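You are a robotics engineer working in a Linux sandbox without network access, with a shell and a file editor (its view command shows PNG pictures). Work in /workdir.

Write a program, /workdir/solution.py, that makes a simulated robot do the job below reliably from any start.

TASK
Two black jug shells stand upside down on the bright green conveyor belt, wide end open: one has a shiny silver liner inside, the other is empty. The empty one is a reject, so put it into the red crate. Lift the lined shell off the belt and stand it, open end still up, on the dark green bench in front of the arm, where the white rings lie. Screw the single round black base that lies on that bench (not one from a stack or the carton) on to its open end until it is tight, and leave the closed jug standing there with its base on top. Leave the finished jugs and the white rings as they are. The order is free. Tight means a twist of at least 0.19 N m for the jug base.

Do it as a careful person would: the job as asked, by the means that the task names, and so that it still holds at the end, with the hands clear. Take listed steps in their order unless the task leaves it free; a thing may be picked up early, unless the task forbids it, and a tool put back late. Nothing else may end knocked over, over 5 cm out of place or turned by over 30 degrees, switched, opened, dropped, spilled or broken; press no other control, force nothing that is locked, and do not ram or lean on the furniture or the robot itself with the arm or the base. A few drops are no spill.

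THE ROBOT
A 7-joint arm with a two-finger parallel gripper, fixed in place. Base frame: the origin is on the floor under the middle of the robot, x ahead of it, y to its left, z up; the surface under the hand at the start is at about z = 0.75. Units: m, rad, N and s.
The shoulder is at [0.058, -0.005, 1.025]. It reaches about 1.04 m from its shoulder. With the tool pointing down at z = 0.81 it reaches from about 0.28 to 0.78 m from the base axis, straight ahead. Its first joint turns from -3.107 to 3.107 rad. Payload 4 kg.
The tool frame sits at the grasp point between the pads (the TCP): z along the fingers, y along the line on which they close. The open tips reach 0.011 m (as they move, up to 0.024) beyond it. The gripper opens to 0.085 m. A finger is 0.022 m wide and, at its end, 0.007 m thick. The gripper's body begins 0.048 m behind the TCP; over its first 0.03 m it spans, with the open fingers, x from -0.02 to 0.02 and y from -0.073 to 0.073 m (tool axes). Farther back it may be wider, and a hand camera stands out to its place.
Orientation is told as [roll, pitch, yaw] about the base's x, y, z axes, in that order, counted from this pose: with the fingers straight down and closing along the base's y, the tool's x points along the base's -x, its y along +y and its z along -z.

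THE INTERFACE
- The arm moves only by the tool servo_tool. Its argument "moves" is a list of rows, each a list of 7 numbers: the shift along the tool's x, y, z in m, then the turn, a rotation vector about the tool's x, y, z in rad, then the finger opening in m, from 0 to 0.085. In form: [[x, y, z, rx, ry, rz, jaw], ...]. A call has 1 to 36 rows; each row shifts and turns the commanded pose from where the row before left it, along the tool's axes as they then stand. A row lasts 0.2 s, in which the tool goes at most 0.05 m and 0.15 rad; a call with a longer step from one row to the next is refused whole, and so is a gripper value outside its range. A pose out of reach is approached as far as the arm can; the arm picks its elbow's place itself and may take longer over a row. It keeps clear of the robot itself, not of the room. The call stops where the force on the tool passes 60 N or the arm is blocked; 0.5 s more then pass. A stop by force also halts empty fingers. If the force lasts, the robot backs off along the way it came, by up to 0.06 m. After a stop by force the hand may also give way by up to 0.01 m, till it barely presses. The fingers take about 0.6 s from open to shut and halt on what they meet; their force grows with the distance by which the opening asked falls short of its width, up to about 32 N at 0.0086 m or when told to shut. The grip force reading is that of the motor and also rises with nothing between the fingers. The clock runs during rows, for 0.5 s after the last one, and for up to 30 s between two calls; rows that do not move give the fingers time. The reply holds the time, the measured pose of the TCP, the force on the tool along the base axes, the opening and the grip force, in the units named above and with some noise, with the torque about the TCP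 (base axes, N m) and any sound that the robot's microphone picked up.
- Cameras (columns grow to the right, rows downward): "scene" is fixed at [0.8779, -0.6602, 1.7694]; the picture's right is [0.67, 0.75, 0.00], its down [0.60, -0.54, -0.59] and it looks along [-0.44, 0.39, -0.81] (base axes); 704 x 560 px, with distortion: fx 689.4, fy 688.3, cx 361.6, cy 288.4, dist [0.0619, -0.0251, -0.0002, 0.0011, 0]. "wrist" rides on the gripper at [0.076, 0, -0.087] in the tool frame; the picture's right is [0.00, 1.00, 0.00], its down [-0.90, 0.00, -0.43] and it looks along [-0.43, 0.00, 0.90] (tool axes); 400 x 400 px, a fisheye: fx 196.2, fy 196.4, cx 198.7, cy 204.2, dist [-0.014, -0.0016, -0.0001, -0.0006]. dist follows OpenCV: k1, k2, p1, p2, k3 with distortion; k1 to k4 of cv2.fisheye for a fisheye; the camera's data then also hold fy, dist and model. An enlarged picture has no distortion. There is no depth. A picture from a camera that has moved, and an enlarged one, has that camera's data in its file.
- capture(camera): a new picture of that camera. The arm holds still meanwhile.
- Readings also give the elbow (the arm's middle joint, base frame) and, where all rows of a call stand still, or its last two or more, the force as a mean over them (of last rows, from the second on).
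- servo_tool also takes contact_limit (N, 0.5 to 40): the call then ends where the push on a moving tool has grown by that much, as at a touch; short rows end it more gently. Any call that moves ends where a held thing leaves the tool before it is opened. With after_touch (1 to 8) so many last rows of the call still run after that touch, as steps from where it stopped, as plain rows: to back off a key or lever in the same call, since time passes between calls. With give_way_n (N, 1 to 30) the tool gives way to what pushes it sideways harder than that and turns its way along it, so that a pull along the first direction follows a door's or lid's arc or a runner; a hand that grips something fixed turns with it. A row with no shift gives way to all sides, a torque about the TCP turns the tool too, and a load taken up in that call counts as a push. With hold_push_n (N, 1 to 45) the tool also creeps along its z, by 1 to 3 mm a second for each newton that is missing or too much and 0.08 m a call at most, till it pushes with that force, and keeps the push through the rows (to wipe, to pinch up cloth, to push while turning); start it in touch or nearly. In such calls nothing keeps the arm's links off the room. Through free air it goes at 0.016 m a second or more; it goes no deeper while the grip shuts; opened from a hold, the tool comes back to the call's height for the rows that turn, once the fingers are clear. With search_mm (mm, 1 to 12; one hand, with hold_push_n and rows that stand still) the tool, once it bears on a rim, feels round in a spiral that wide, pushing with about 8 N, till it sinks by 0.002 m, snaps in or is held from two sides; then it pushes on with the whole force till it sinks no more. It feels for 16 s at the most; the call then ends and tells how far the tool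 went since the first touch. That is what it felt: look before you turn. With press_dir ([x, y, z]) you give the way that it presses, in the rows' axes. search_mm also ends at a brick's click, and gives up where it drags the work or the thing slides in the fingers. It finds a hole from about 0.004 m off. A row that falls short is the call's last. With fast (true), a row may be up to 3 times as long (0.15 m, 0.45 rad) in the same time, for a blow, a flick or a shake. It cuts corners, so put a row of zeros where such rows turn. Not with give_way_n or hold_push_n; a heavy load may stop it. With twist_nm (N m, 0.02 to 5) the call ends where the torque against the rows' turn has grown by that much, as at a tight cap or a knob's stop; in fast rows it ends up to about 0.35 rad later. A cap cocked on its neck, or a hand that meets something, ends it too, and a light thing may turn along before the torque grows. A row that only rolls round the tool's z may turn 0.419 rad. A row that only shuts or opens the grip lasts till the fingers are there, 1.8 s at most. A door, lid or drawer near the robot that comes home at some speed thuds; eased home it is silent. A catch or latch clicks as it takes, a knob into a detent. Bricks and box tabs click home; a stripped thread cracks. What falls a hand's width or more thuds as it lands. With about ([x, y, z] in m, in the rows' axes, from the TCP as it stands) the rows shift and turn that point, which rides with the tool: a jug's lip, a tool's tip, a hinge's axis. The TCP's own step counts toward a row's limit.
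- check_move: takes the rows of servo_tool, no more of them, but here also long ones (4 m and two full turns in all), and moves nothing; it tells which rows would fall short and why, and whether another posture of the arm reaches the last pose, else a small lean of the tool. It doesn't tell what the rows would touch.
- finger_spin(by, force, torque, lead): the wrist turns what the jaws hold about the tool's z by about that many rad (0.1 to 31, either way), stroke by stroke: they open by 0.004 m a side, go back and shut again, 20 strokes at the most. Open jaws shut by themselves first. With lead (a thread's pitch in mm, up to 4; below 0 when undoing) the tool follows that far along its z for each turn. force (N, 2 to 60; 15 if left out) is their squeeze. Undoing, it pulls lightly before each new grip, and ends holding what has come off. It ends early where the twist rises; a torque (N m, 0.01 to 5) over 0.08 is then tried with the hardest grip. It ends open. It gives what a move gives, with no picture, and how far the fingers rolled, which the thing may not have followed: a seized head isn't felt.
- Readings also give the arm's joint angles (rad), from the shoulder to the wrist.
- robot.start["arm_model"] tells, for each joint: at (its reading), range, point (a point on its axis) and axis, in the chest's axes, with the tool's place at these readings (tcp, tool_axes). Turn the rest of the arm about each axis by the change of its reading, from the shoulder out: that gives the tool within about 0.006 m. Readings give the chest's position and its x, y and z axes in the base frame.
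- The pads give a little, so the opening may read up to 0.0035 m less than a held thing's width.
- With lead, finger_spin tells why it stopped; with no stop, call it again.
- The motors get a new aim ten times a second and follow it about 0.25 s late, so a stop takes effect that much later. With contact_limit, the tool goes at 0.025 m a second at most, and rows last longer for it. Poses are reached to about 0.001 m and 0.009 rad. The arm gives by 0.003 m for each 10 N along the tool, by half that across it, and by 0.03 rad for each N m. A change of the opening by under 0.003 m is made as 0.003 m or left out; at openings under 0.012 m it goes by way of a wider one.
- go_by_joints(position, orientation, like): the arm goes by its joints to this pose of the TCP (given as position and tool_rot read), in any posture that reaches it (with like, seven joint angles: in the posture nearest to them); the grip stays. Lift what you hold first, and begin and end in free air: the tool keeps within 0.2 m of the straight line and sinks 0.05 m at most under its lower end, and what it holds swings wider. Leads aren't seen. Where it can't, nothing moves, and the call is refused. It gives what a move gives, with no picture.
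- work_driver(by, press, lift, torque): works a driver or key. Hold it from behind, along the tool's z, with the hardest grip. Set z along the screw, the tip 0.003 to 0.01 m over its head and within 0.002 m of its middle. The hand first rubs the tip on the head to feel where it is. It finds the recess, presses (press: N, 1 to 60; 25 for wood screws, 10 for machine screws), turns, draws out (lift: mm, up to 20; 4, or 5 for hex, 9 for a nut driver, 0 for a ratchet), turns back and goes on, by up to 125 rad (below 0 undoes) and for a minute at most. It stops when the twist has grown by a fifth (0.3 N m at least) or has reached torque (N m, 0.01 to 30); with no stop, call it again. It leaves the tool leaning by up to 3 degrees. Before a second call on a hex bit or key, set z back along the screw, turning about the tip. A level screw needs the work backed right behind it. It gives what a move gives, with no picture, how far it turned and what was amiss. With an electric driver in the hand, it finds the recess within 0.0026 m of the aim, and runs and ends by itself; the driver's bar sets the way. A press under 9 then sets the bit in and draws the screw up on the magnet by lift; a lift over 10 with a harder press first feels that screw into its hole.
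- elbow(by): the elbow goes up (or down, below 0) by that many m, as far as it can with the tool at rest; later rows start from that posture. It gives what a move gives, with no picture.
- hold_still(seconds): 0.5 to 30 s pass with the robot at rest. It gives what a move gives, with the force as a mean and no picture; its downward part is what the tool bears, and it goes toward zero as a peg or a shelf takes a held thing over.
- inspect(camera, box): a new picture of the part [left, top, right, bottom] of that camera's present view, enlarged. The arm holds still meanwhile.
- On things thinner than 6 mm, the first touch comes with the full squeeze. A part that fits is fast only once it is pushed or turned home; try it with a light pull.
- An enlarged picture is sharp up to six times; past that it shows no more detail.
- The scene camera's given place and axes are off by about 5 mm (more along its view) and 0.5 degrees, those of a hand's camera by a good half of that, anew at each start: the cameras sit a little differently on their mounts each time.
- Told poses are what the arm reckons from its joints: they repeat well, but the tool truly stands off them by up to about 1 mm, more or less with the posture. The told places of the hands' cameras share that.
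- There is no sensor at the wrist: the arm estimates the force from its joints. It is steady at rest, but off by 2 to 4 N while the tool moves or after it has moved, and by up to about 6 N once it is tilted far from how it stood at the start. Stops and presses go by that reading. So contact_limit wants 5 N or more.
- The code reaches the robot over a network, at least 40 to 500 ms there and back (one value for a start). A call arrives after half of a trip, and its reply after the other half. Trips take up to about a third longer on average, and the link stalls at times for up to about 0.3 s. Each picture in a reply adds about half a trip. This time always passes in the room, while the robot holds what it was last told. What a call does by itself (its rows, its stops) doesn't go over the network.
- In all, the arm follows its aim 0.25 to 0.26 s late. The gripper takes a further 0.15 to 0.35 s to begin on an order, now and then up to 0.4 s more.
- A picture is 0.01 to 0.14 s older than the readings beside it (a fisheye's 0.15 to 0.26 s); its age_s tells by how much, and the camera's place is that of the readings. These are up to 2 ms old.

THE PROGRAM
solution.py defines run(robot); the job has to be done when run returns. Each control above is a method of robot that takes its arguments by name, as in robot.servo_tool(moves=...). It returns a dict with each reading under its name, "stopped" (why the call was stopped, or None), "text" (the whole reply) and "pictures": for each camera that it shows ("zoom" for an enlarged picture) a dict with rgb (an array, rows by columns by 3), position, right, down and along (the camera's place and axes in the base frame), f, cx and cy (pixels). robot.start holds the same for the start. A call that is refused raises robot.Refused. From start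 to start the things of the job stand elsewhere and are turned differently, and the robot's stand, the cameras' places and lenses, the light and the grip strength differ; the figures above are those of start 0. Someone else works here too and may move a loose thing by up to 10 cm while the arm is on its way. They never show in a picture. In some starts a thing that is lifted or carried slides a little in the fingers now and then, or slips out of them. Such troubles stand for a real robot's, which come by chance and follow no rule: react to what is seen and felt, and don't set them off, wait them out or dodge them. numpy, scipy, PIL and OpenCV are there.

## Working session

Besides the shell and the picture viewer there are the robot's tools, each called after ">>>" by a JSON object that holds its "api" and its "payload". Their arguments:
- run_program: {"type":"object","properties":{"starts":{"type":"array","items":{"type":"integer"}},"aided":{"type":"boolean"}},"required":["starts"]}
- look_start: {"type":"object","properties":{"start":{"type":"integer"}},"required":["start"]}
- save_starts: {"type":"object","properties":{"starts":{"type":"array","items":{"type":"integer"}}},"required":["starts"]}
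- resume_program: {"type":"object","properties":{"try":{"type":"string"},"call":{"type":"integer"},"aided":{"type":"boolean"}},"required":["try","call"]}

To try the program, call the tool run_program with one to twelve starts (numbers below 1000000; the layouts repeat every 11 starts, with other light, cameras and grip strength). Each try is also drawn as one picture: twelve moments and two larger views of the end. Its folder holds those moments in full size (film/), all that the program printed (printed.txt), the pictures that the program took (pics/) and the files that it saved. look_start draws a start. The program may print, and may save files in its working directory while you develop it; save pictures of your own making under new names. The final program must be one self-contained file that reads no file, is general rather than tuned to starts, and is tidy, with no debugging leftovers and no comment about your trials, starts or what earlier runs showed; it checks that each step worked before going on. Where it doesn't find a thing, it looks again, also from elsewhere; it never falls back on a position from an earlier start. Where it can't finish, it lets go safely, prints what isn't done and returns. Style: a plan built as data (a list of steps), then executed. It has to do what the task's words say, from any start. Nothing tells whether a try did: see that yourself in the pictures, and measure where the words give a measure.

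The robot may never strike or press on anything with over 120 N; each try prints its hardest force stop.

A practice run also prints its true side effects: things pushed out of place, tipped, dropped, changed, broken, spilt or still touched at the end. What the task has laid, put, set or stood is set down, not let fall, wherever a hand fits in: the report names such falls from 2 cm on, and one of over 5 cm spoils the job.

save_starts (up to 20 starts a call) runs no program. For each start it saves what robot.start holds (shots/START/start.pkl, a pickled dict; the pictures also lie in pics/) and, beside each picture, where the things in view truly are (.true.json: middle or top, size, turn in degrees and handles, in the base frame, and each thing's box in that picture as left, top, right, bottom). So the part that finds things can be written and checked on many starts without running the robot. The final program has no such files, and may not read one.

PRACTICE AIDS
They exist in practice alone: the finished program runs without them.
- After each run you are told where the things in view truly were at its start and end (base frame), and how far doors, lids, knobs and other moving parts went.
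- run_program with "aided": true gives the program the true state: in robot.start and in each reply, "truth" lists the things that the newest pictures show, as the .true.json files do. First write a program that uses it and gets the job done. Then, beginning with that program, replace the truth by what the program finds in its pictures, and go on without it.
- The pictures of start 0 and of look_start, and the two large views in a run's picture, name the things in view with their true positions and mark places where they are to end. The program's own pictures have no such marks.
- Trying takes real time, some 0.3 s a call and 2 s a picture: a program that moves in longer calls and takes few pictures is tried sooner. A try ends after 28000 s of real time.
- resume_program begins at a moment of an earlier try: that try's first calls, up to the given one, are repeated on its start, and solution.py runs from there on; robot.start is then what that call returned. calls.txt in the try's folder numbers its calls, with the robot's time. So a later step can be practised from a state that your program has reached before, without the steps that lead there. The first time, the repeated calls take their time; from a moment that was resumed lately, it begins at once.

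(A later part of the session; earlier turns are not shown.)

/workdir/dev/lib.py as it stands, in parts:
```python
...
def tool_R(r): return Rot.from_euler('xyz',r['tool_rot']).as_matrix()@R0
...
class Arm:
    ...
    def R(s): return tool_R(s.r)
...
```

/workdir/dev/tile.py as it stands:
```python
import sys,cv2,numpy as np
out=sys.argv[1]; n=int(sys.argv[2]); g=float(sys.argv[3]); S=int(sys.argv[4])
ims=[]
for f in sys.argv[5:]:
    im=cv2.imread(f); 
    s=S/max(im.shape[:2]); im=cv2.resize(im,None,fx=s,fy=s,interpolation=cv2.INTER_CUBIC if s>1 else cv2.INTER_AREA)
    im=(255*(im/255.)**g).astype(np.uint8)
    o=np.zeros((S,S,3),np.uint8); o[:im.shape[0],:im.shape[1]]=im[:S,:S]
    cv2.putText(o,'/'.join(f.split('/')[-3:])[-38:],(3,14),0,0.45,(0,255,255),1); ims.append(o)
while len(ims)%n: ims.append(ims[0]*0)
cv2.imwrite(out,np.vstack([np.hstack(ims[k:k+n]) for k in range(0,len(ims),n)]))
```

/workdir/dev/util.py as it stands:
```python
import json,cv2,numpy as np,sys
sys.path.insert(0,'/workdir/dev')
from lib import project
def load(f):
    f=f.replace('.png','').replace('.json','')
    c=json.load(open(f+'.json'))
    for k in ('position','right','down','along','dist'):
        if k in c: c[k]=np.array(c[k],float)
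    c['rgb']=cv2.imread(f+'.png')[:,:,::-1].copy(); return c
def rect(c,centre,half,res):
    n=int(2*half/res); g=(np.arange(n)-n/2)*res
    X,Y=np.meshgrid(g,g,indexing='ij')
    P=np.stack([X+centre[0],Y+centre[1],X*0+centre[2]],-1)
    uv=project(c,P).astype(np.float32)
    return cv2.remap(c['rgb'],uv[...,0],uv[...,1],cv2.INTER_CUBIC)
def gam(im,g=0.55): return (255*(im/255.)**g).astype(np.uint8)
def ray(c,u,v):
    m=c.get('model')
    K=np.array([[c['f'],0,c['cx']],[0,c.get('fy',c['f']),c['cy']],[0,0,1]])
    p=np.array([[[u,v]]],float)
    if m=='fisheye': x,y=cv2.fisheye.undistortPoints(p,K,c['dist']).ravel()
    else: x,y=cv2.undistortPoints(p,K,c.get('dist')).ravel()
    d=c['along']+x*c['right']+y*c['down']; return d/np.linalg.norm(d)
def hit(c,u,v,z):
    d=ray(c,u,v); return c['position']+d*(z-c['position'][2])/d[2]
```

```bash
cd /workdir/runs/007_start2; cat printed.txt | cut -c1-250 | head -28
```

```text
servo 139.3 [0.4679, -0.2302, 0.9698] [-0.003, 0.002, -0.45] F [-1.6, 1.7, -1.8] T [-0.22, -0.12, -0.11] o 0.0852 0.0 | [0.47, -0.23, 0.939] 136.0 0 rel 64.0 0.0  [('mean force', [-1.62, 1.5, -1.83])]
go 140.3 [0.4698, -0.2304, 0.9702] [-0.004, 0.002, -0.442] F [-2.7, 1.5, -1.0] T [-0.27, -0.35, -0.02] o 0.0852 0.0 | [0.47, -0.23, 0.939] 136.0 0 rel 64.0 0.0  []
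go 143.3 [0.4704, -0.2298, 0.9573] [0.002, -0.005, -0.441] F [-2.4, 0.1, -0.1] T [-0.17, -0.12, -0.07] o 0.0852 0.1 | [0.47, -0.23, 0.939] 136.0 0 rel 64.0 0.0 stopped in row 11: the force on the tool changed by as much  []
servo 145.1 [0.4706, -0.2296, 0.9571] [-0.002, -0.009, -0.442] F [-4.5, -0.3, 14.7] T [-0.13, 0.04, -0.06] o 0.0856 0.5 | [0.47, -0.23, 0.939] 136.0 0 rel 64.0 0.0  [('mean force', [-4.33, -0.22, 13.35])]
servo 146.7 [0.4708, -0.2297, 0.957] [-0.002, -0.009, -0.677] F [-3.2, -0.8, 15.8] T [-0.08, 0.09, -0.06] o 0.0856 0.5 | [0.47, -0.23, 0.939] 136.0 0 rel 50.0 0.0  []
servo 148.3 [0.4709, -0.2299, 0.9568] [0.0, -0.005, -0.918] F [-1.3, 0.9, 13.1] T [-0.14, 0.48, -0.01] o 0.0856 1.0 | [0.47, -0.23, 0.939] 136.0 0 rel 37.0 0.0  []
servo 150.0 [0.4711, -0.2299, 0.9567] [0.002, -0.002, -1.153] F [-0.2, -2.5, 14.0] T [0.22, 0.26, 0.16] o 0.0856 0.2 | [0.47, -0.23, 0.939] 135.0 0 rel 24.0 0.0  []
servo 151.6 [0.471, -0.2292, 0.9565] [0.005, -0.005, -1.391] F [-2.9, -0.4, 15.6] T [-0.07, -0.03, 0.17] o 0.0856 0.3 | [0.471, -0.229, 0.938] 126.0 0 rel 20.0 0.0  []
servo 153.4 [0.471, -0.2292, 0.9565] [0.005, -0.005, -1.391] F [-4.1, -0.1, 19.7] T [-0.07, 0.01, 0.17] o 0.0856 1.1 | [0.471, -0.229, 0.938] 126.0 0 rel 20.0 0.0  [('mean force', [-3.99, -0.14, 19.41])]
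servo 155.0 [0.4718, -0.2294, 0.9563] [0.009, -0.003, -1.632] F [-0.9, 1.4, 20.1] T [-0.05, 0.16, 0.13] o 0.086 1.1 | [0.472, -0.229, 0.938] 114.0 0 rel 18.0 0.0  []
servo 156.6 [0.4721, -0.2292, 0.956] [0.014, 0.0, -1.871] F [-3.2, 1.5, 17.7] T [-0.45, -0.47, 0.15] o 0.0864 2.2 | [0.474, -0.229, 0.938] 102.0 0 rel 16.0 0.0  []
servo 158.3 [0.4732, -0.2296, 0.9557] [0.019, 0.0, -2.112] F [-3.8, 1.2, 21.9] T [-0.25, -0.45, 0.2] o 0.0868 1.7 | [0.475, -0.23, 0.938] 88.0 0 rel 17.0 0.0  []
servo 159.9 [0.4731, -0.2298, 0.9555] [0.021, 0.004, -2.349] F [-0.5, 1.7, 20.1] T [-0.48, -0.11, 0.25] o 0.0868 2.3 | [0.475, -0.231, 0.938] 76.0 0 rel 15.0 0.0  []
servo 161.7 [0.4732, -0.2299, 0.9555] [0.021, 0.004, -2.351] F [-1.3, 1.7, 23.9] T [-0.42, -0.06, 0.27] o 0.0868 1.7 | [0.475, -0.231, 0.938] 76.0 0 rel 15.0 0.0  [('mean force', [-1.24, 1.74, 24.16])]
servo 163.3 [0.4742, -0.2307, 0.9555] [0.021, 0.003, -2.59] F [-1.8, 1.8, 24.4] T [-0.52, -0.36, 0.18] o 0.0868 2.2 | [0.476, -0.232, 0.938] 68.0 0 rel 10.0 0.0  []
servo 165.0 [0.4734, -0.2306, 0.9556] [0.021, 0.009, -2.829] F [-0.4, -0.5, 25.9] T [-0.33, 0.19, 0.15] o 0.0868 1.9 | [0.474, -0.233, 0.938] 54.0 0 rel 10.0 0.0  []
servo 166.6 [0.4731, -0.2309, 0.9556] [0.019, 0.009, -3.072] F [-2.0, -0.2, 22.5] T [-0.38, 0.03, 0.27] o 0.0868 1.4 | [0.473, -0.233, 0.938] 40.0 0 rel 10.0 0.0  []
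servo 168.2 [0.4735, -0.2315, 0.9555] [0.019, 0.018, 2.972] F [-0.6, -1.3, 22.8] T [-0.44, 0.02, 0.17] o 0.0868 1.9 | [0.473, -0.234, 0.938] 26.0 0 rel 10.0 0.0  []
servo 170.1 [0.4735, -0.2315, 0.9555] [0.019, 0.017, 2.97] F [-2.5, -1.0, 30.1] T [-0.39, 0.09, 0.17] o 0.0868 2.3 | [0.473, -0.234, 0.938] 26.0 0 rel 10.0 0.0  [('mean force', [-2.4, -0.81, 29.23])]
servo 171.7 [0.4734, -0.2318, 0.9554] [0.017, 0.017, 2.73] F [-4.1, -1.1, 30.7] T [-0.32, 0.06, 0.38] o 0.0872 1.7 | [0.473, -0.234, 0.938] 13.0 0 rel 10.0 0.0  []
servo 173.3 [0.4732, -0.2319, 0.9553] [0.009, 0.021, 2.496] F [-3.3, -0.5, 29.2] T [-0.36, 0.32, 0.37] o 0.0872 2.5 | [0.472, -0.233, 0.938] -1.0 0 rel 10.0 0.0  []
servo 174.9 [0.4732, -0.2321, 0.9552] [-0.002, 0.018, 2.252] F [-1.9, -1.2, 30.4] T [-0.17, 0.51, 0.3] o 0.0876 2.5 | [0.473, -0.232, 0.938] -15.0 0 rel 10.0 0.0  []
servo 176.5 [0.4735, -0.2304, 0.9554] [-0.007, 0.016, 2.014] F [-5.5, -0.5, 29.4] T [0.29, -0.17, 0.27] o 0.0876 2.5 | [0.474, -0.23, 0.938] -28.0 0 rel 10.0 0.0  []
servo 178.4 [0.4734, -0.2304, 0.9553] [-0.007, 0.014, 2.014] F [-6.6, 0.8, 33.7] T [0.29, -0.13, 0.3] o 0.0876 2.5 | [0.474, -0.23, 0.938] -28.0 0 rel 10.0 0.0  [('mean force', [-6.62, 0.85, 34.14])]
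servo 180.0 [0.4742, -0.2317, 0.955] [-0.01, 0.016, 1.771] F [-3.4, 0.1, 36.3] T [-0.05, 0.21, 0.33] o 0.0876 2.3 | [0.475, -0.232, 0.938] -42.0 0 rel 10.0 0.0  []
servo 181.6 [0.473, -0.2315, 0.9549] [-0.009, 0.007, 1.531] F [-5.5, 1.0, 34.2] T [0.07, 0.29, 0.16] o 0.0876 2.6 | [0.474, -0.232, 0.938] -56.0 0 rel 10.0 0.0  []
servo 183.2 [0.4728, -0.2319, 0.9547] [-0.007, 0.003, 1.297] F [-2.2, 1.1, 35.5] T [-0.09, 0.9, 0.35] o 0.0876 2.4 | [0.473, -0.232, 0.938] -69.0 0 rel 10.0 0.0  []
servo 184.8 [0.4728, -0.2314, 0.9545] [-0.004, 0.001, 1.056] F [-6.2, 1.1, 33.9] T [0.28, 0.23, 0.24] o 0.088 3.0 | [0.473, -0.232, 0.938] -83.0 0 rel 10.0 0.0  []
```

>>> {"api": "save_starts", "payload": {"starts": [20,21,22,23,24,25,26,27,28,29,30,31,32,33,34,35,36,37,38,39]}}

```text
shots/20: start.pkl, pics/000_scene.true.json, pics/000_wrist.true.json
shots/21: start.pkl, pics/000_scene.true.json, pics/000_wrist.true.json
shots/22: start.pkl, pics/000_scene.true.json, pics/000_wrist.true.json
shots/23: start.pkl, pics/000_scene.true.json, pics/000_wrist.true.json
shots/24: start.pkl, pics/000_scene.true.json, pics/000_wrist.true.json
shots/25: start.pkl, pics/000_scene.true.json, pics/000_wrist.true.json
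shots/26: start.pkl, pics/000_scene.true.json, pics/000_wrist.true.json
shots/27: start.pkl, pics/000_scene.true.json, pics/000_wrist.true.json
shots/28: start.pkl, pics/000_scene.true.json, pics/000_wrist.true.json
shots/29: start.pkl, pics/000_scene.true.json, pics/000_wrist.true.json
shots/30: start.pkl, pics/000_scene.true.json, pics/000_wrist.true.json
shots/31: start.pkl, pics/000_scene.true.json, pics/000_wrist.true.json
shots/32: start.pkl, pics/000_scene.true.json, pics/000_wrist.true.json
shots/33: start.pkl, pics/000_scene.true.json, pics/000_wrist.true.json
shots/34: start.pkl, pics/000_scene.true.json, pics/000_wrist.true.json
shots/35: start.pkl, pics/000_scene.true.json, pics/000_wrist.true.json
shots/36: start.pkl, pics/000_scene.true.json, pics/000_wrist.true.json
shots/37: start.pkl, pics/000_scene.true.json, pics/000_wrist.true.json
shots/38: start.pkl, pics/000_scene.true.json, pics/000_wrist.true.json
shots/39: start.pkl, pics/000_scene.true.json, pics/000_wrist.true.json
```

>>> {"api": "save_starts", "payload": {"starts": [40,41,42,43,44,45,46,47,48,49,50,51,52,53,54,55,56,57,58,59]}}

```text
shots/40: start.pkl, pics/000_scene.true.json, pics/000_wrist.true.json
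shots/41: start.pkl, pics/000_scene.true.json, pics/000_wrist.true.json
shots/42: start.pkl, pics/000_scene.true.json, pics/000_wrist.true.json
shots/43: start.pkl, pics/000_scene.true.json, pics/000_wrist.true.json
shots/44: start.pkl, pics/000_scene.true.json, pics/000_wrist.true.json
shots/45: start.pkl, pics/000_scene.true.json, pics/000_wrist.true.json
shots/46: start.pkl, pics/000_scene.true.json, pics/000_wrist.true.json
shots/47: start.pkl, pics/000_scene.true.json, pics/000_wrist.true.json
shots/48: start.pkl, pics/000_scene.true.json, pics/000_wrist.true.json
shots/49: start.pkl, pics/000_scene.true.json, pics/000_wrist.true.json
shots/50: start.pkl, pics/000_scene.true.json, pics/000_wrist.true.json
shots/51: start.pkl, pics/000_scene.true.json, pics/000_wrist.true.json
shots/52: start.pkl, pics/000_scene.true.json, pics/000_wrist.true.json
shots/53: start.pkl, pics/000_scene.true.json, pics/000_wrist.true.json
shots/54: start.pkl, pics/000_scene.true.json, pics/000_wrist.true.json
shots/55: start.pkl, pics/000_scene.true.json, pics/000_wrist.true.json
shots/56: start.pkl, pics/000_scene.true.json, pics/000_wrist.true.json
shots/57: start.pkl, pics/000_scene.true.json, pics/000_wrist.true.json
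shots/58: start.pkl, pics/000_scene.true.json, pics/000_wrist.true.json
shots/59: start.pkl, pics/000_scene.true.json, pics/000_wrist.true.json
```

>>> {"api": "save_starts", "payload": {"starts": [60,61,62,63,64,65,66,67,68,69,70,71,72,73,74,75,76,77,78,79]}}

```text
shots/60: start.pkl, pics/000_scene.true.json, pics/000_wrist.true.json
shots/61: start.pkl, pics/000_scene.true.json, pics/000_wrist.true.json
shots/62: start.pkl, pics/000_scene.true.json, pics/000_wrist.true.json
shots/63: start.pkl, pics/000_scene.true.json, pics/000_wrist.true.json
shots/64: start.pkl, pics/000_scene.true.json, pics/000_wrist.true.json
shots/65: start.pkl, pics/000_scene.true.json, pics/000_wrist.true.json
shots/66: start.pkl, pics/000_scene.true.json, pics/000_wrist.true.json
shots/67: start.pkl, pics/000_scene.true.json, pics/000_wrist.true.json
shots/68: start.pkl, pics/000_scene.true.json, pics/000_wrist.true.json
shots/69: start.pkl, pics/000_scene.true.json, pics/000_wrist.true.json
shots/70: start.pkl, pics/000_scene.true.json, pics/000_wrist.true.json
shots/71: start.pkl, pics/000_scene.true.json, pics/000_wrist.true.json
shots/72: start.pkl, pics/000_scene.true.json, pics/000_wrist.true.json
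shots/73: start.pkl, pics/000_scene.true.json, pics/000_wrist.true.json
shots/74: start.pkl, pics/000_scene.true.json, pics/000_wrist.true.json
shots/75: start.pkl, pics/000_scene.true.json, pics/000_wrist.true.json
shots/76: start.pkl, pics/000_scene.true.json, pics/000_wrist.true.json
shots/77: start.pkl, pics/000_scene.true.json, pics/000_wrist.true.json
shots/78: start.pkl, pics/000_scene.true.json, pics/000_wrist.true.json
shots/79: start.pkl, pics/000_scene.true.json, pics/000_wrist.true.json
```

```bash
cd /workdir; cat > dev/truth.py <<'E'
import json,numpy as np,pickle
def layout(i):
    T={}
    for t in json.load(open(f'/workdir/shots/{i%11}/pics/000_scene.true.json'))['things']: T.setdefault(t['name'],t)
    b=T['near bench']; a=np.radians(b['yaw']+90); R=np.array([[np.cos(a),-np.sin(a)],[np.sin(a),np.cos(a)]]); o=np.array(b['top'][:2])
    def ax(t):
        y=np.radians(t['yaw']); return np.array(t['centre'][:2])+0.0157*np.array([np.cos(y),np.sin(y)])
    return dict(R=R,o=o,lined=ax(T['jug shell']),empty=ax(T['empty jug shell']),base=o+R@[-0.06,-0.2],crate=np.array(T['reject crate']['centre'][:2]),crate_yaw=np.radians(T['reject crate']['yaw']),goal=o+R@[0.06,-0.03],empty_yaw=T['empty jug shell']['yaw'])
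def start(i): return pickle.load(open(f'/workdir/shots/{i}/start.pkl','rb'))
E
cd dev; python3 -c "
from truth import *
from util import *
odd=[]
for i in range(80):
    L=layout(i); s=start(i); c=s['pictures']['scene']
    p=L['R'].T@(c['position'][:2]-L['o'])
    if p[0]<0.55: odd.append(i); print(i,p.round(2),c['position'][2],c['f'],end=' | ')
    assert abs(s['chest position'][2]-1.025)<0.001
print(odd)
for i in range(11):
    L=layout(i); print(i,*[(L['R'].T@(L[k]-L['o'])).round(3) for k in ('lined','empty','crate')], (L['R'].T@([0.06,0]-L['o'])).round(3))
c=start(0)['pictures']['scene'];L=layout(0)
for uv in [(498,431),(527,431),(300,394),(200,391),(200,415)]:
    print(uv,(L['R'].T@(hit(c,*uv,0.76)[:2]-L['o'])).round(3))
print({(s['pictures']['wrist']['model'],s['pictures']['wrist']['rgb'].shape,s['pictures']['scene']['model'],s['pictures']['scene']['rgb'].shape) for s in map(start,range(80))})
from lib import *
for i in range(0,80,8):
    s=start(i);c=s['pictures']['wrist'];R=tool_R(s); print(c['f'],(R.T@(c['position']-s['position'])).round(4),(R.T@c['along']).round(3))
"
```

```text
2 [ 0.21 -0.6 ] 1.561 526.0 | 14 [ 0.12 -0.7 ] 1.4707 556.3 | 16 [-0.61  0.62] 1.649 533.3 | 17 [ 0.   -0.66] 1.5189 588.0 | 20 [-0.47  0.86] 1.5166 523.0 | 21 [-0.51  0.77] 1.509 529.4 | 25 [ 0.54 -0.3 ] 1.738 597.7 | 37 [-0.   -0.59] 1.5888 538.2 | 38 [-0.19 -0.97] 1.658 760.0 | 39 [0.42 0.73] 1.7644 595.8 | 44 [ 0.39 -0.31] 1.7874 559.3 | 49 [ 0.49 -0.56] 1.5104 554.2 | 53 [0.35 0.74] 1.7565 642.3 | 54 [ 0.41 -0.55] 1.5226 528.1 | 58 [0.43 0.69] 1.8183 593.3 | 61 [ 0.37 -0.32] 1.7913 565.9 | 62 [0.46 0.69] 1.7622 600.9 | 64 [-0.32 -0.54] 1.5319 600.6 | 67 [ 0.36 -0.62] 1.5089 558.8 | 69 [0.5  0.89] 2.11 760.0 | 79 [-0.54  0.81] 1.4978 519.7 | [2, 14, 16, 17, 20, 21, 25, 37, 38, 39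, 44, 49, 53, 54, 58, 61, 62, 64, 67, 69, 79]
0 [0.32  0.149] [0.317 0.32 ] [-0.041  0.492] [-0.366  0.142]
1 [0.32  0.149] [0.317 0.32 ] [-0.026  0.504] [-0.298  0.1  ]
2 [0.32  0.149] [0.317 0.32 ] [-0.062  0.502] [-0.348  0.2  ]
3 [0.32  0.149] [0.317 0.32 ] [-0.053  0.55 ] [-0.298  0.1  ]
4 [0.32  0.149] [0.317 0.32 ] [-0.016  0.477] [-0.348  0.2  ]
5 [0.32  0.149] [0.324 0.344] [-0.016  0.536] [-0.366  0.142]
6 [0.32  0.149] [0.317 0.32 ] [-0.003  0.494] [-0.366  0.142]
7 [0.32  0.149] [0.314 0.343] [-0.053  0.484] [-0.366  0.142]
8 [0.319 0.148] [0.316 0.32 ] [-0.021  0.52 ] [-0.366  0.192]
9 [0.32  0.149] [0.317 0.32 ] [0.018 0.504] [-0.348  0.2  ]
10 [0.32  0.149] [0.306 0.336] [0.002 0.47 ] [-0.348  0.2  ]
(498, 431) [0.207 0.441]
(527, 431) [0.204 0.486]
(300, 394) [0.161 0.124]
(200, 391) [ 0.164 -0.039]
(200, 415) [ 0.206 -0.031]
{('fisheye', (400, 400, 3), 'radial', (560, 704, 3))}
196.2 [ 0.0769 -0.0003 -0.0861] [-0.431  0.     0.902]
196.2 [ 0.0761  0.0007 -0.0864] [-0.43   0.001  0.903]
196.2 [ 0.0768 -0.0006 -0.0864] [-0.432 -0.002  0.902]
196.2 [ 0.0755 -0.0005 -0.0863] [-0.431  0.001  0.902]
196.2 [ 0.0774  0.     -0.0862] [-0.431  0.001  0.902]
196.2 [ 0.0754  0.0003 -0.0861] [-0.43  -0.002  0.903]
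196.2 [ 0.0759  0.0006 -0.0863] [-0.431 -0.     0.902]
196.2 [ 0.0759 -0.0002 -0.0864] [-0.432 -0.     0.902]
196.2 [ 0.0757  0.0002 -0.0865] [-0.429  0.     0.903]
196.2 [ 0.0757 -0.0002 -0.0866] [-0.431  0.001  0.902]
```

```bash
cd /workdir; python3 dev/tile.py dev/t.png 4 1.0 480 $(for i in 20 21 25 38 39 44 53 58 62 64 69 79; do echo shots/$i/pics/000_scene.png; done)
```

```text
(no output)
```

View /workdir/dev/t.png

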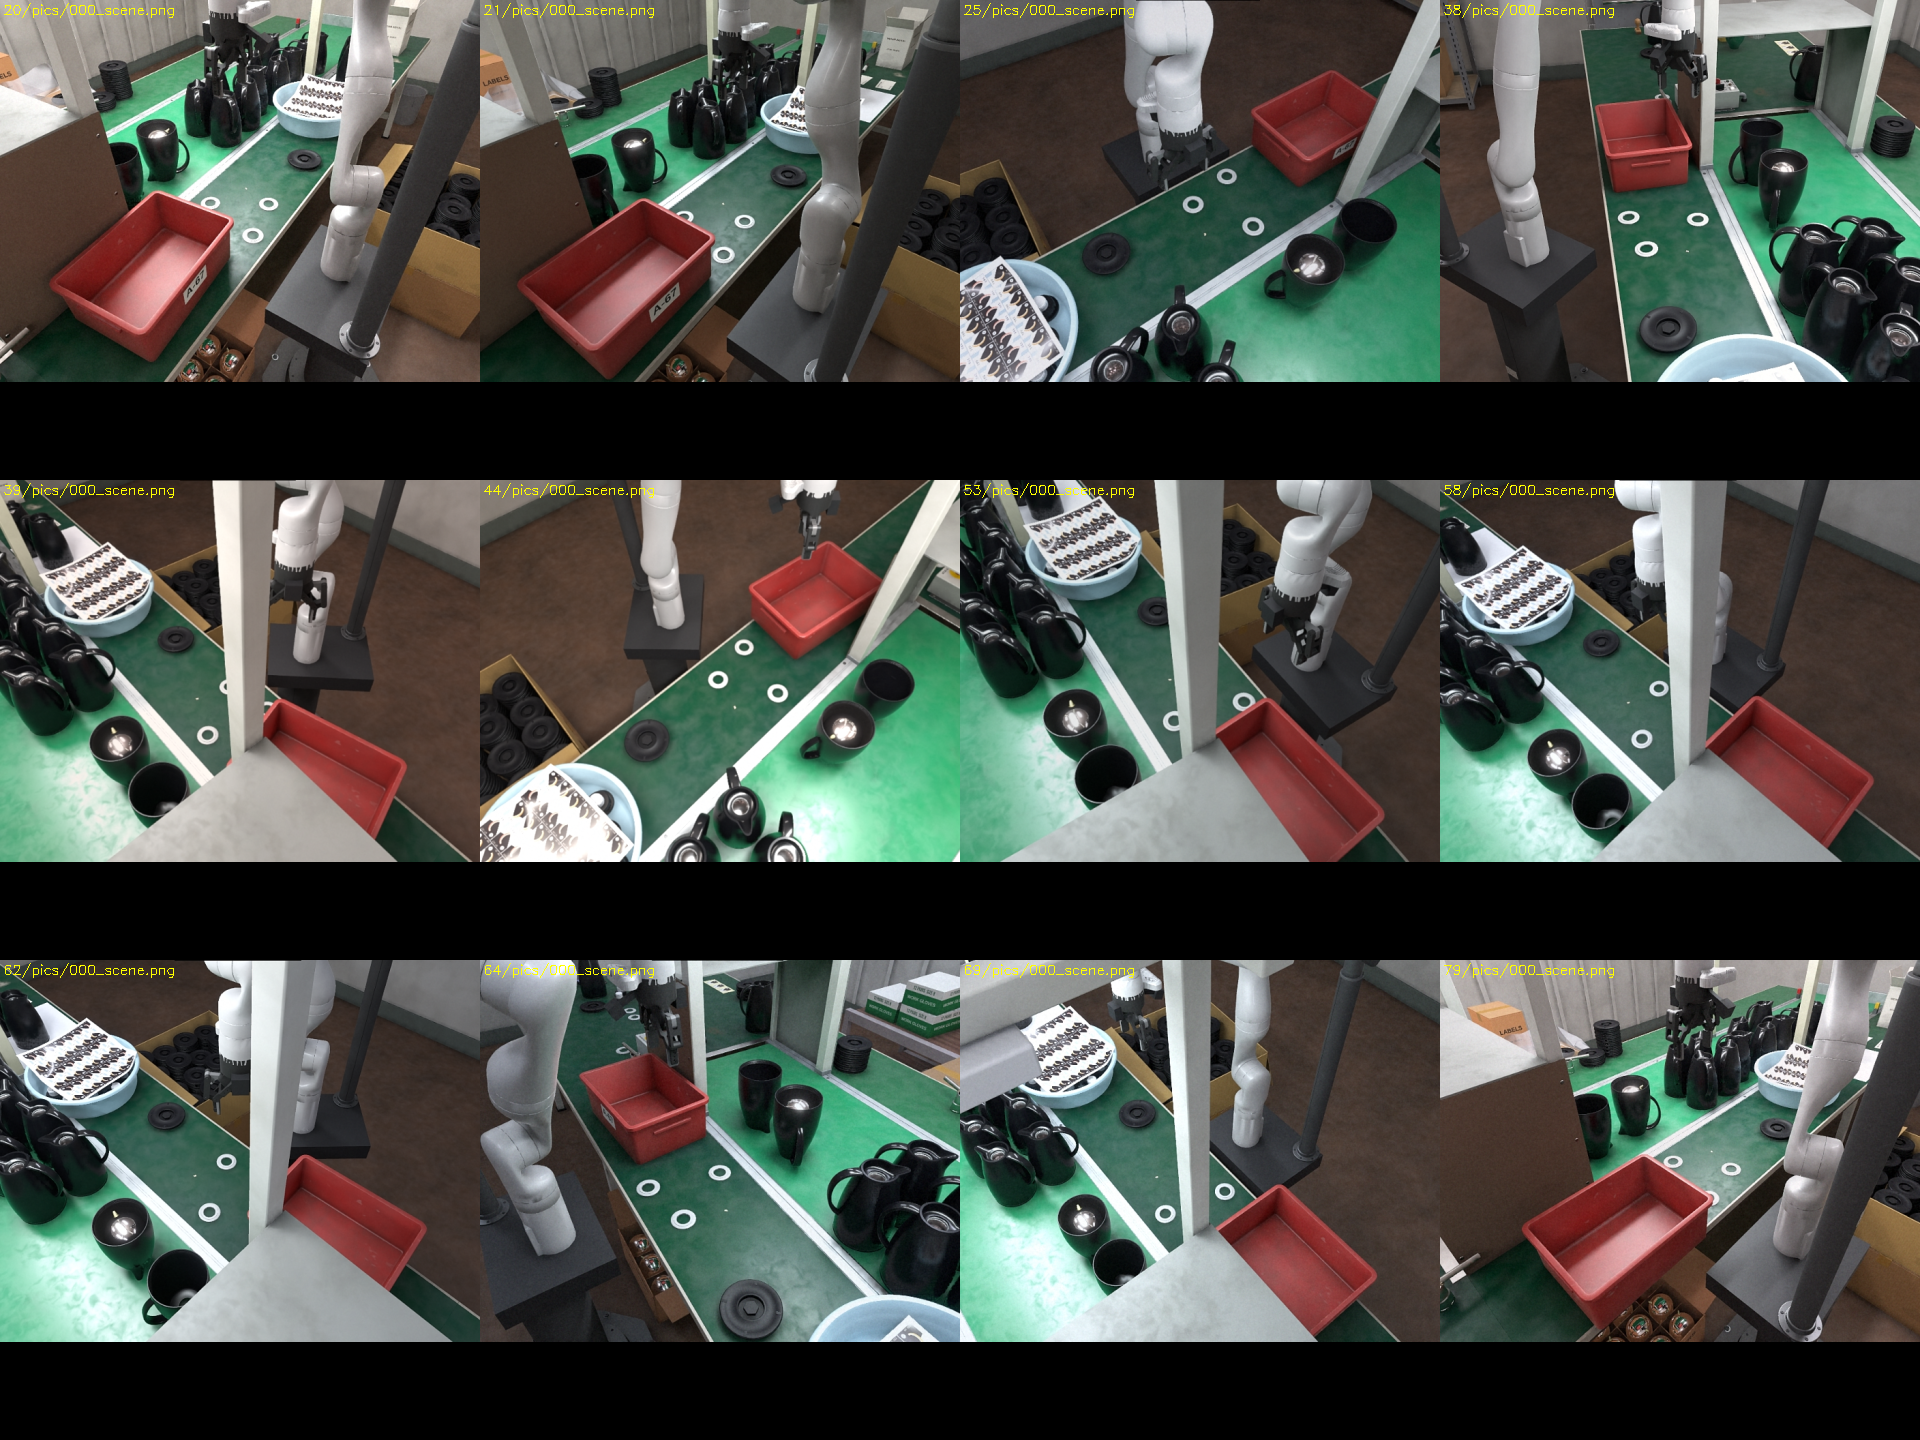

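```bash
mkdir -p /workdir/src; cd /workdir; cat > src/00_head.py <<'E'
"""Close the lined jug shell with its base on the bench, and crate the empty shell."""
import cv2
import numpy as np
from scipy import ndimage, optimize
from scipy.spatial.transform import Rotation

# Sizes of the parts, in m. Heights count from the surface that a part stands on.
BENCH_Z = 0.75
SHELL_HEIGHT = 0.19
RIM_RADIUS = 0.0613
BASE_RADIUS = 0.0635
UP = np.array([0.0, 0.0, 1.0])


class Trouble(Exception):
    """A step did not work out."""


def wrap(angle, period=2 * np.pi):
    return (angle + period / 2) % period - period / 2


def unit(angle):
    return np.stack([np.cos(angle), np.sin(angle)], -1)


def bearing(v):
    return np.arctan2(v[..., 1], v[..., 0])


def norm(v):
    return np.linalg.norm(v, axis=-1)


def at(xy, z):
    """The points over xy at height z."""
    xy = np.asarray(xy, float)[..., :2]
    return np.concatenate([xy, np.broadcast_to(z, xy.shape[:-1])[..., None]], -1)


def pointing_down(yaw):
    return Rotation.from_euler("z", yaw).as_matrix() @ np.diag([-1.0, 1.0, -1.0])

E
cat > src/30_arm.py <<'E'

# ---------------------------------------------------------------- the arm

class Arm:
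    """Moves in base coordinates on top of servo_tool, and keeps the last readings."""

    def __init__(self, robot):
        self.robot = robot
        self.reading = robot.start
        self.jaw = 0.085
        self.hub = np.array(robot.start["arm_model"]["point"][0][:2])

    @property
    def place(self):
        return np.array(self.reading["position"])

    @property
    def axes(self):
        return Rotation.from_euler("xyz", self.reading["tool_rot"]).as_matrix() @ pointing_down(0)

    @property
    def yaw(self):
        return bearing(self.axes[:, 1]) - np.pi / 2

    def heading(self, place):
        return bearing(np.asarray(place)[..., :2] - self.hub)

    def roll_for(self, place, yaw):
        """How far the wrist stands from the middle of its range at this pose."""
        return wrap(yaw - self.heading(place) - np.pi)

    def yaw_for(self, place, roll):
        return self.heading(place) + np.pi + roll

    @property
    def roll(self):
        last_joint = self.reading["joint angles"][6]
        return last_joint + wrap(self.roll_for(self.place, self.yaw) - last_joint)

    def servo(self, rows, **options):
        for first in range(0, len(rows), 36):
            moves = [[*map(float, row), self.jaw] for row in rows[first:first + 36]]
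            self.reading = self.robot.servo_tool(moves=moves, **options)
            if self.reading["stopped"]:
                break
        return self.reading["stopped"]

    def follow(self, poses, step=0.04, turn=0.14, **options):
        """Go through the poses (place, axes) in straight lines; gives why it stopped, if it did."""
        rows, place, axes = [], self.place, self.axes
        for next_place, next_axes in poses:
            shift, spin = next_place - place, Rotation.from_matrix(axes.T @ next_axes).as_rotvec()
            count = int(max(norm(shift) / step, norm(spin) / turn)) + 1
            for i in range(count):
                now = axes @ Rotation.from_rotvec(spin * i / count).as_matrix()
                rows.append([*(now.T @ shift / count), *(spin / count)])
            place, axes = next_place, next_axes
        return self.servo(rows, **options)

    def swing(self, place, yaw, height=None, step=0.04):
        """Go to a pose round the arm's own axis, by way of a height, within the wrist's range."""
        start = self.place
        top = max(start[2], place[2], height or 0)
        a = np.array([self.heading(start), norm(start[:2] - self.hub), self.roll])
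        b = np.array([self.heading(place), norm(place[:2] - self.hub), self.roll_for(place, yaw)])
        length = np.hypot((b[0] - a[0]) * max(a[1], b[1]), b[1] - a[1])
        count = int(max(length / step, abs(b[0] + b[2] - a[0] - a[2]) / 0.135)) + 2
        poses = [(at(self.hub + reach * unit(heading), top), pointing_down(heading + np.pi + roll))
                 for heading, reach, roll in np.linspace(a, b, count)]
        return self.follow(poses + [(place, pointing_down(yaw))], step)

E
cat > dev/log.py <<'E'


_run = run
class _Log:
    def __init__(s, robot):
        s._r = robot; s.Refused = robot.Refused; s.start = robot.start; s.f = open('log.txt', 'w'); s.n = 0
    def __getattr__(s, name):
        fn = getattr(s._r, name)
        def call(**k):
            import inspect as I
            st = [f.function for f in I.stack(0)[1:] if f.function not in ('run', 'call', '<module>', 'servo', 'follow', '<listcomp>')]
            st = st[:st.index('main')] if 'main' in st else st
            try: r = fn(**k)
            except Exception as e:
                s.f.write(f'REFUSED {name} {e}\n'); s.f.flush(); raise
            s.n += 1
            o = {a: (len(b) if a == 'moves' else b) for a, b in k.items() if a not in ('like', 'orientation', 'position')}
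            t = f"{s.n} {'<'.join(st[:3])} {name if name != 'servo_tool' else ''}{list(o.values())}"
            if 'position' in r and name not in ('capture', 'inspect'):
                t += f" t{r['time_s']} {r['position']} {r['tool_rot']} F{r['ft_force']} Tz {r['wrist_torque'][2]} o {r['opening']} {r['finger_force']} q{[round(q, 1) for q in r['joint angles']]}"
                T = [x for x in r.get('truth', []) if x['name'] in ("jug shell", 'jug base', 'empty jug shell') and not (x['name'] == 'jug base' and x['tilt'] == 180 and abs(x['centre'][2] - 0.761) < 0.0015)]
                if T: t += ' || ' + ' '.join(f"{x['name'][:5]}{x['centre']}{x['yaw']:.0f}/{x['tilt']}" for x in T)
            known = ('time_s', 'position', 'tool_rot', 'ft_force', 'wrist_torque', 'opening', 'finger_force', 'joint', 'elbow', 'chest', 'mean force')
            if name not in ('capture', 'inspect'):
                t += ''.join(' !! ' + l[:150] for l in r['text'].splitlines() if not l.startswith(known))
            s.f.write(t.replace(', ', ',') + '\n'); s.f.flush()
            return r
        return call
def run(robot):
    import builtins
    L = _Log(robot)
    def p(*a):
        builtins.print(*a); L.f.write('# ' + ' '.join(map(str, a)) + '\n'); L.f.flush()
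    def d(*a):
        L.f.write('## ' + ' '.join(str(np.round(x, 4).tolist()) if isinstance(x, (np.ndarray, float)) else str(x) for x in a) + '\n'); L.f.flush()
    globals()['print'] = p; globals()['DBG'] = d
    _run(L)
E
cat > dev/e4.py <<'E'
def run(robot):
    arm=Arm(robot)
    T={}
    for t in robot.start['truth']: T.setdefault(t['name'],t)
    b=T['near bench']; a=np.radians(b['yaw']+90); R=np.array([[np.cos(a),-np.sin(a)],[np.sin(a),np.cos(a)]]); o=np.array(b['top'][:2])
    ax=lambda t: np.array(t['centre'][:2])+0.0157*unit(np.radians(t['yaw']))
    h=arm.heading(arm.place); p=at(arm.hub+0.32*unit(h),1.19)
    arm.follow([(p,arm.axes)])
    arm.reading=robot.go_by_joints(position=p.tolist(),orientation=[0,0,float(wrap(h+np.pi/2))],like=[float(h),0.05,0,1.35,0,1.75,-1.57])
    for h in (0.7,0.0,-0.7,-1.4):
        arm.swing(at(arm.hub+0.36*unit(h),1.19),h+np.pi/2)
        robot.capture(camera='wrist')
    robot.capture(camera='scene')
    B=o+R@[-0.06,-0.2]
    for roll in (-np.pi/2,0,np.pi/2):
        yaw=arm.yaw_for(B,roll)
        arm.swing(at(B+0.076*unit(yaw),0.766+0.075),yaw)
        robot.capture(camera='wrist'); robot.inspect(camera='wrist',box=[110,20,290,200])
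    arm.swing(at(B,0.766+0.045),yaw);robot.capture(camera='wrist'); robot.inspect(camera='wrist',box=[150,170,250,270])
    for n in ('jug shell','empty jug shell'):
        S=ax(T[n]); h=arm.heading(S)
        arm.jaw=0.024
        arm.swing(at(S-RIM_RADIUS*unit(h),1.0),h+np.pi/2,height=1.02)
        robot.capture(camera='wrist')
E
cat src/00_head.py src/30_arm.py dev/e4.py dev/log.py > solution.py
```

```text
(no output)
```

>>> {"api": "run_program", "payload": {"starts": [6,12,15,20,25,7], "aided": true}}

```text
start 6: the program ran to its end; ended at 55 s after 27 calls; force stops 0; side effects: none; picture: runs/011_start6/film.png
truly, at the start (base frame, m): empty jug shell middle [0.68, -0.346, 0.848], turned -135.0 degrees; reject crate middle [0.565, -0.008, 0.82], turned 60.0 degrees; jug shell middle [0.534, -0.484, 0.848], turned 15.0 degrees; near bench top [0.218, -0.359, 0.75], turned -135.0 degrees; silicone seal ring middle [0.313, -0.126, 0.752], turned -115.0 degrees
truly, at the end (base frame, m): empty jug shell middle [0.68, -0.346, 0.848], turned -135.0 degrees; reject crate middle [0.565, -0.008, 0.82], turned 60.0 degrees; jug shell middle [0.534, -0.484, 0.848], turned 15.0 degrees; near bench top [0.218, -0.359, 0.75], turned -135.0 degrees; jug shell's liner middle [0.549, -0.48, 0.855], turned -145.0 degrees; silicone seal ring middle [0.414, -0.297, 0.752], turned -95.0 degrees; silicone seal ring middle [0.313, -0.126, 0.752], turned -115.0 degrees
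truly, parts that move: pressure screw turns from 0 (shut) to 900 (open) degrees: 0 at the start, 0 to 0 on the way, 0 at the end

start 12: the program ran to its end; ended at 44 s after 27 calls; force stops 0; side effects: none; picture: runs/011_start12/film.png
truly, at the start (base frame, m): empty jug shell middle [0.675, 0.236, 0.848], turned -90.0 degrees; reject crate middle [0.332, 0.404, 0.82], turned 69.0 degrees; jug shell middle [0.67, 0.035, 0.848], turned 60.0 degrees; near bench top [0.358, -0.1, 0.75], turned -90.0 degrees
truly, at the end (base frame, m): empty jug shell middle [0.675, 0.236, 0.848], turned -90.0 degrees; reject crate middle [0.332, 0.404, 0.82], turned 69.0 degrees; jug shell middle [0.67, 0.035, 0.848], turned 60.0 degrees; near bench top [0.358, -0.1, 0.75], turned -90.0 degrees; jug shell's liner middle [0.678, 0.048, 0.855], turned -100.0 degrees; silicone seal ring middle [0.453, 0.082, 0.752], turned -50.0 degrees; silicone seal ring middle [0.26, 0.131, 0.752], turned -70.0 degrees
truly, parts that move: pressure screw turns from 0 (shut) to 900 (open) degrees: 0 at the start, 0 to 0 on the way, 0 at the end

start 15: the program ran to its end; ended at 51 s after 27 calls; force stops 0; side effects: none; picture: runs/011_start15/film.png
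truly, at the start (base frame, m): empty jug shell middle [0.725, 0.136, 0.848], turned -90.0 degrees; reject crate middle [0.392, 0.277, 0.82], turned 84.0 degrees; jug shell middle [0.72, -0.065, 0.848], turned 60.0 degrees; near bench top [0.408, -0.2, 0.75], turned -90.0 degrees; silicone seal ring middle [0.503, -0.018, 0.752], turned -50.0 degrees; jug shell's liner middle [0.728, -0.051, 0.855], turned -100.0 degrees; silicone seal ring middle [0.31, 0.032, 0.752], turned -70.0 degrees; silicone seal ring middle [0.341, -0.115, 0.752], turned -90.0 degrees
truly, at the end (base frame, m): empty jug shell middle [0.725, 0.136, 0.848], turned -90.0 degrees; reject crate middle [0.392, 0.277, 0.82], turned 84.0 degrees; jug shell middle [0.72, -0.065, 0.848], turned 60.0 degrees; near bench top [0.408, -0.2, 0.75], turned -90.0 degrees; jug shell's liner middle [0.728, -0.051, 0.855], turned -100.0 degrees; silicone seal ring middle [0.503, -0.018, 0.752], turned -50.0 degrees; silicone seal ring middle [0.31, 0.032, 0.752], turned -70.0 degrees
truly, parts that move: pressure screw turns from 0 (shut) to 900 (open) degrees: 0 at the start, 0 to 0 on the way, 0 at the end

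start 20: the program ran to its end; ended at 45 s after 27 calls; force stops 0; side effects: none; picture: runs/011_start20/film.png
truly, at the start (base frame, m): empty jug shell middle [0.725, 0.136, 0.848], turned -90.0 degrees; reject crate middle [0.426, 0.304, 0.82], turned -86.0 degrees; jug shell middle [0.72, -0.065, 0.848], turned 60.0 degrees; near bench top [0.408, -0.2, 0.75], turned -90.0 degrees
truly, at the end (base frame, m): empty jug shell middle [0.725, 0.136, 0.848], turned -90.0 degrees; reject crate middle [0.426, 0.304, 0.82], turned -86.0 degrees; jug shell middle [0.72, -0.065, 0.848], turned 60.0 degrees; near bench top [0.408, -0.2, 0.75], turned -90.0 degrees; jug shell's liner middle [0.728, -0.052, 0.855], turned -100.0 degrees; silicone seal ring middle [0.503, -0.018, 0.752], turned -50.0 degrees; silicone seal ring middle [0.31, 0.031, 0.752], turned -70.0 degrees
truly, parts that move: pressure screw turns from 0 (shut) to 900 (open) degrees: 0 at the start, 0 to 0 on the way, 0 at the end

start 25: the program ran to its end; ended at 38 s after 27 calls; force stops 0; side effects: none; picture: runs/011_start25/film.png
truly, at the start (base frame, m): empty jug shell middle [0.675, 0.236, 0.848], turned -90.0 degrees; reject crate middle [0.305, 0.45, 0.82], turned 90.0 degrees; jug shell middle [0.67, 0.035, 0.848], turned 60.0 degrees; near bench top [0.358, -0.1, 0.75], turned -90.0 degrees; silicone seal ring middle [0.632, -0.268, 0.925], turned 68.0 degrees; vacuum jug middle [0.618, -0.26, 0.855], turned -31.0 degrees; vacuum jug's liner middle [0.632, -0.268, 0.847], turned 68.0 degrees; jug shell's liner middle [0.678, 0.048, 0.855], turned -100.0 degrees; silicone seal ring middle [0.63, -0.415, 0.925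], turned 105.0 degrees; silicone seal ring middle [0.765, -0.274, 0.925], turned -6.0 degrees; silicone seal ring middle [0.29, -0.015, 0.752], turned -90.0 degrees; vacuum jug middle [0.623, -0.4, 0.855], turned -63.0 degrees; jug base middle [0.298, -0.3, 0.758], turned -90.0 degrees; silicone seal ring middle [0.453, 0.082, 0.752], turned -50.0 degrees; pressure screw middle [0.298, -0.3, 0.758], turned to 0.0 degrees (shut 0.0, open 900.0); jug base middle [0.632, -0.268, 0.761], turned -31.0 degrees
truly, at the end (base frame, m): empty jug shell middle [0.675, 0.236, 0.848], turned -90.0 degrees; reject crate middle [0.305, 0.45, 0.82], turned 90.0 degrees; jug shell middle [0.67, 0.035, 0.848], turned 60.0 degrees; near bench top [0.358, -0.1, 0.75], turned -90.0 degrees; jug shell's liner middle [0.678, 0.048, 0.855], turned -100.0 degrees; silicone seal ring middle [0.453, 0.082, 0.752], turned -50.0 degrees; silicone seal ring middle [0.26, 0.131, 0.752], turned -70.0 degrees
truly, parts that move: pressure screw turns from 0 (shut) to 900 (open) degrees: 0 at the start, 0 to 0 on the way, 0 at the end

start 7: the program ran to its end; ended at 36 s after 27 calls; force stops 0; side effects: none; picture: runs/011_start7/film.png
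truly, at the start (base frame, m): empty jug shell middle [0.689, -0.353, 0.848], turned 113.0 degrees; reject crate middle [0.523, 0.021, 0.82], turned 50.0 degrees; jug shell middle [0.534, -0.484, 0.848], turned 15.0 degrees; near bench top [0.218, -0.359, 0.75], turned -135.0 degrees; silicone seal ring middle [0.293, -0.672, 0.925], turned 23.0 degrees; silicone seal ring middle [0.23, -0.252, 0.752], turned -135.0 degrees; silicone seal ring middle [0.414, -0.297, 0.752], turned -95.0 degrees; jug shell's liner middle [0.549, -0.48, 0.855], turned -145.0 degrees; vacuum jug middle [0.289, -0.656, 0.855], turned -76.0 degrees; silicone seal ring middle [0.313, -0.126, 0.752], turned -115.0 degrees; vacuum jug's liner middle [0.293, -0.672, 0.847], turned 23.0 degrees
truly, at the end (base frame, m): empty jug shell middle [0.689, -0.353, 0.848], turned 113.0 degrees; reject crate middle [0.523, 0.021, 0.82], turned 50.0 degrees; jug shell middle [0.534, -0.484, 0.848], turned 15.0 degrees; near bench top [0.218, -0.359, 0.75], turned -135.0 degrees; jug shell's liner middle [0.549, -0.48, 0.855], turned -145.0 degrees; silicone seal ring middle [0.414, -0.297, 0.752], turned -95.0 degrees; silicone seal ring middle [0.313, -0.126, 0.752], turned -115.0 degrees
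truly, parts that move: pressure screw turns from 0 (shut) to 900 (open) degrees: 0 at the start, 0 to 0 on the way, 0 at the end
```

```bash
cd /workdir; cut -d'|' -f1 runs/011_start6/log.txt | grep -v "capture\|inspect" | cut -c1-200; grep -h '!!' runs/011*/log.txt | sed 's/.*!!//' | sort | uniq -c; python3 dev/tile.py dev/t.png 5 0.7 390 $(ls runs/011_start25/pics/*.png | grep -v "000_") $(ls runs/011_start7/pics/*wrist.png | grep -v "000_" | sed -n '2,4p;9,10p')
```

```text
1 _run_code<_run_module_as_main [2] t1.1 [0.3741,0.0607,1.1901] [0.003,0.0,0.0] F[0.3,-0.5,-0.5] Tz 0.11 o 0.0853 0.1 q[2.1,-0.4,1.3,1.4,0.4,1.8,2.4] 
2 _run_code<_run_module_as_main go_by_joints[] t13.8 [0.3741,0.0605,1.1902] [-0.004,0.002,1.763] F[-0.8,-2.0,0.5] Tz 0.08 o 0.0853 0.0 q[0.5,0.0,0.3,1.4,-0.0,1.7,-1.6] 
3 swing<_run_code<_run_module_as_main [7] t16.1 [0.3355,0.2325,1.19] [0.005,-0.002,2.267] F[1.5,-2.3,-0.7] Tz 0.13 o 0.0853 0.1 q[0.8,0.1,0.1,1.3,-0.0,1.8,-1.6] 
5 swing<_run_code<_run_module_as_main [9] t19.3 [0.421,-0.0006,1.1891] [-0.002,-0.007,1.578] F[1.1,-1.9,0.0] Tz 0.11 o 0.0853 0.1 q[0.3,0.1,0.4,1.3,-0.1,1.8,-1.5] 
7 swing<_run_code<_run_module_as_main [9] t22.6 [0.333,-0.231,1.1917] [-0.005,0.004,0.864] F[-0.4,-0.2,0.4] Tz -0.09 o 0.0853 0.0 q[-0.1,0.1,0.7,1.3,-0.1,1.8,-1.5] 
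9 swing<_run_code<_run_module_as_main [9] t25.9 [0.1217,-0.3548,1.1905] [0.005,0.0,0.167] F[0.0,0.5,-0.8] Tz 0.03 o 0.0853 0.1 q[-0.6,0.2,1.1,1.3,-0.2,1.8,-1.4] 
12 swing<_run_code<_run_module_as_main [13] t30.7 [0.1104,-0.4634,0.8407] [-0.001,0.003,-0.05] F[-0.3,-2.1,0.8] Tz -0.06 o 0.0853 0.0 q[-0.9,0.8,0.9,1.8,-0.7,1.0,-1.1] 
15 swing<_run_code<_run_module_as_main [14] t35.6 [0.0388,-0.3825,0.8412] [0.0,0.0,1.513] F[1.8,-0.2,1.1] Tz 0.09 o 0.0853 0.1 q[-1.3,0.5,0.5,2.0,-0.4,0.7,0.4] 
18 swing<_run_code<_run_module_as_main [14] t40.5 [-0.0416,-0.4534,0.8406] [-0.001,0.0,3.087] F[0.0,-0.2,-0.6] Tz 0.06 o 0.0853 0.0 q[-1.8,0.6,0.0,1.7,-0.0,0.8,1.8] 
21 swing<_run_code<_run_module_as_main [4] t43.4 [0.0347,-0.4578,0.8114] [-0.001,-0.002,3.085] F[-0.1,-0.7,0.6] Tz 0.11 o 0.0853 0.1 q[-1.6,0.6,0.0,1.8,-0.0,0.7,1.6] 
24 swing<_run_code<_run_module_as_main [24] t50.5 [0.504,-0.4367,1.002] [-0.005,0.004,0.796] F[-0.8,-1.0,-0.2] Tz 0.05 o 0.0244 0.1 q[-0.6,0.8,0.5,0.8,-0.3,1.6,-1.4] 
26 swing<_run_code<_run_module_as_main [7] t53.7 [0.6167,-0.3259,1.0002] [0.001,-0.004,1.038] F[-0.5,0.1,2.0] Tz -0.03 o 0.0244 0.0 q[-0.4,0.9,0.4,0.6,-0.3,1.7,-1.5] 
```

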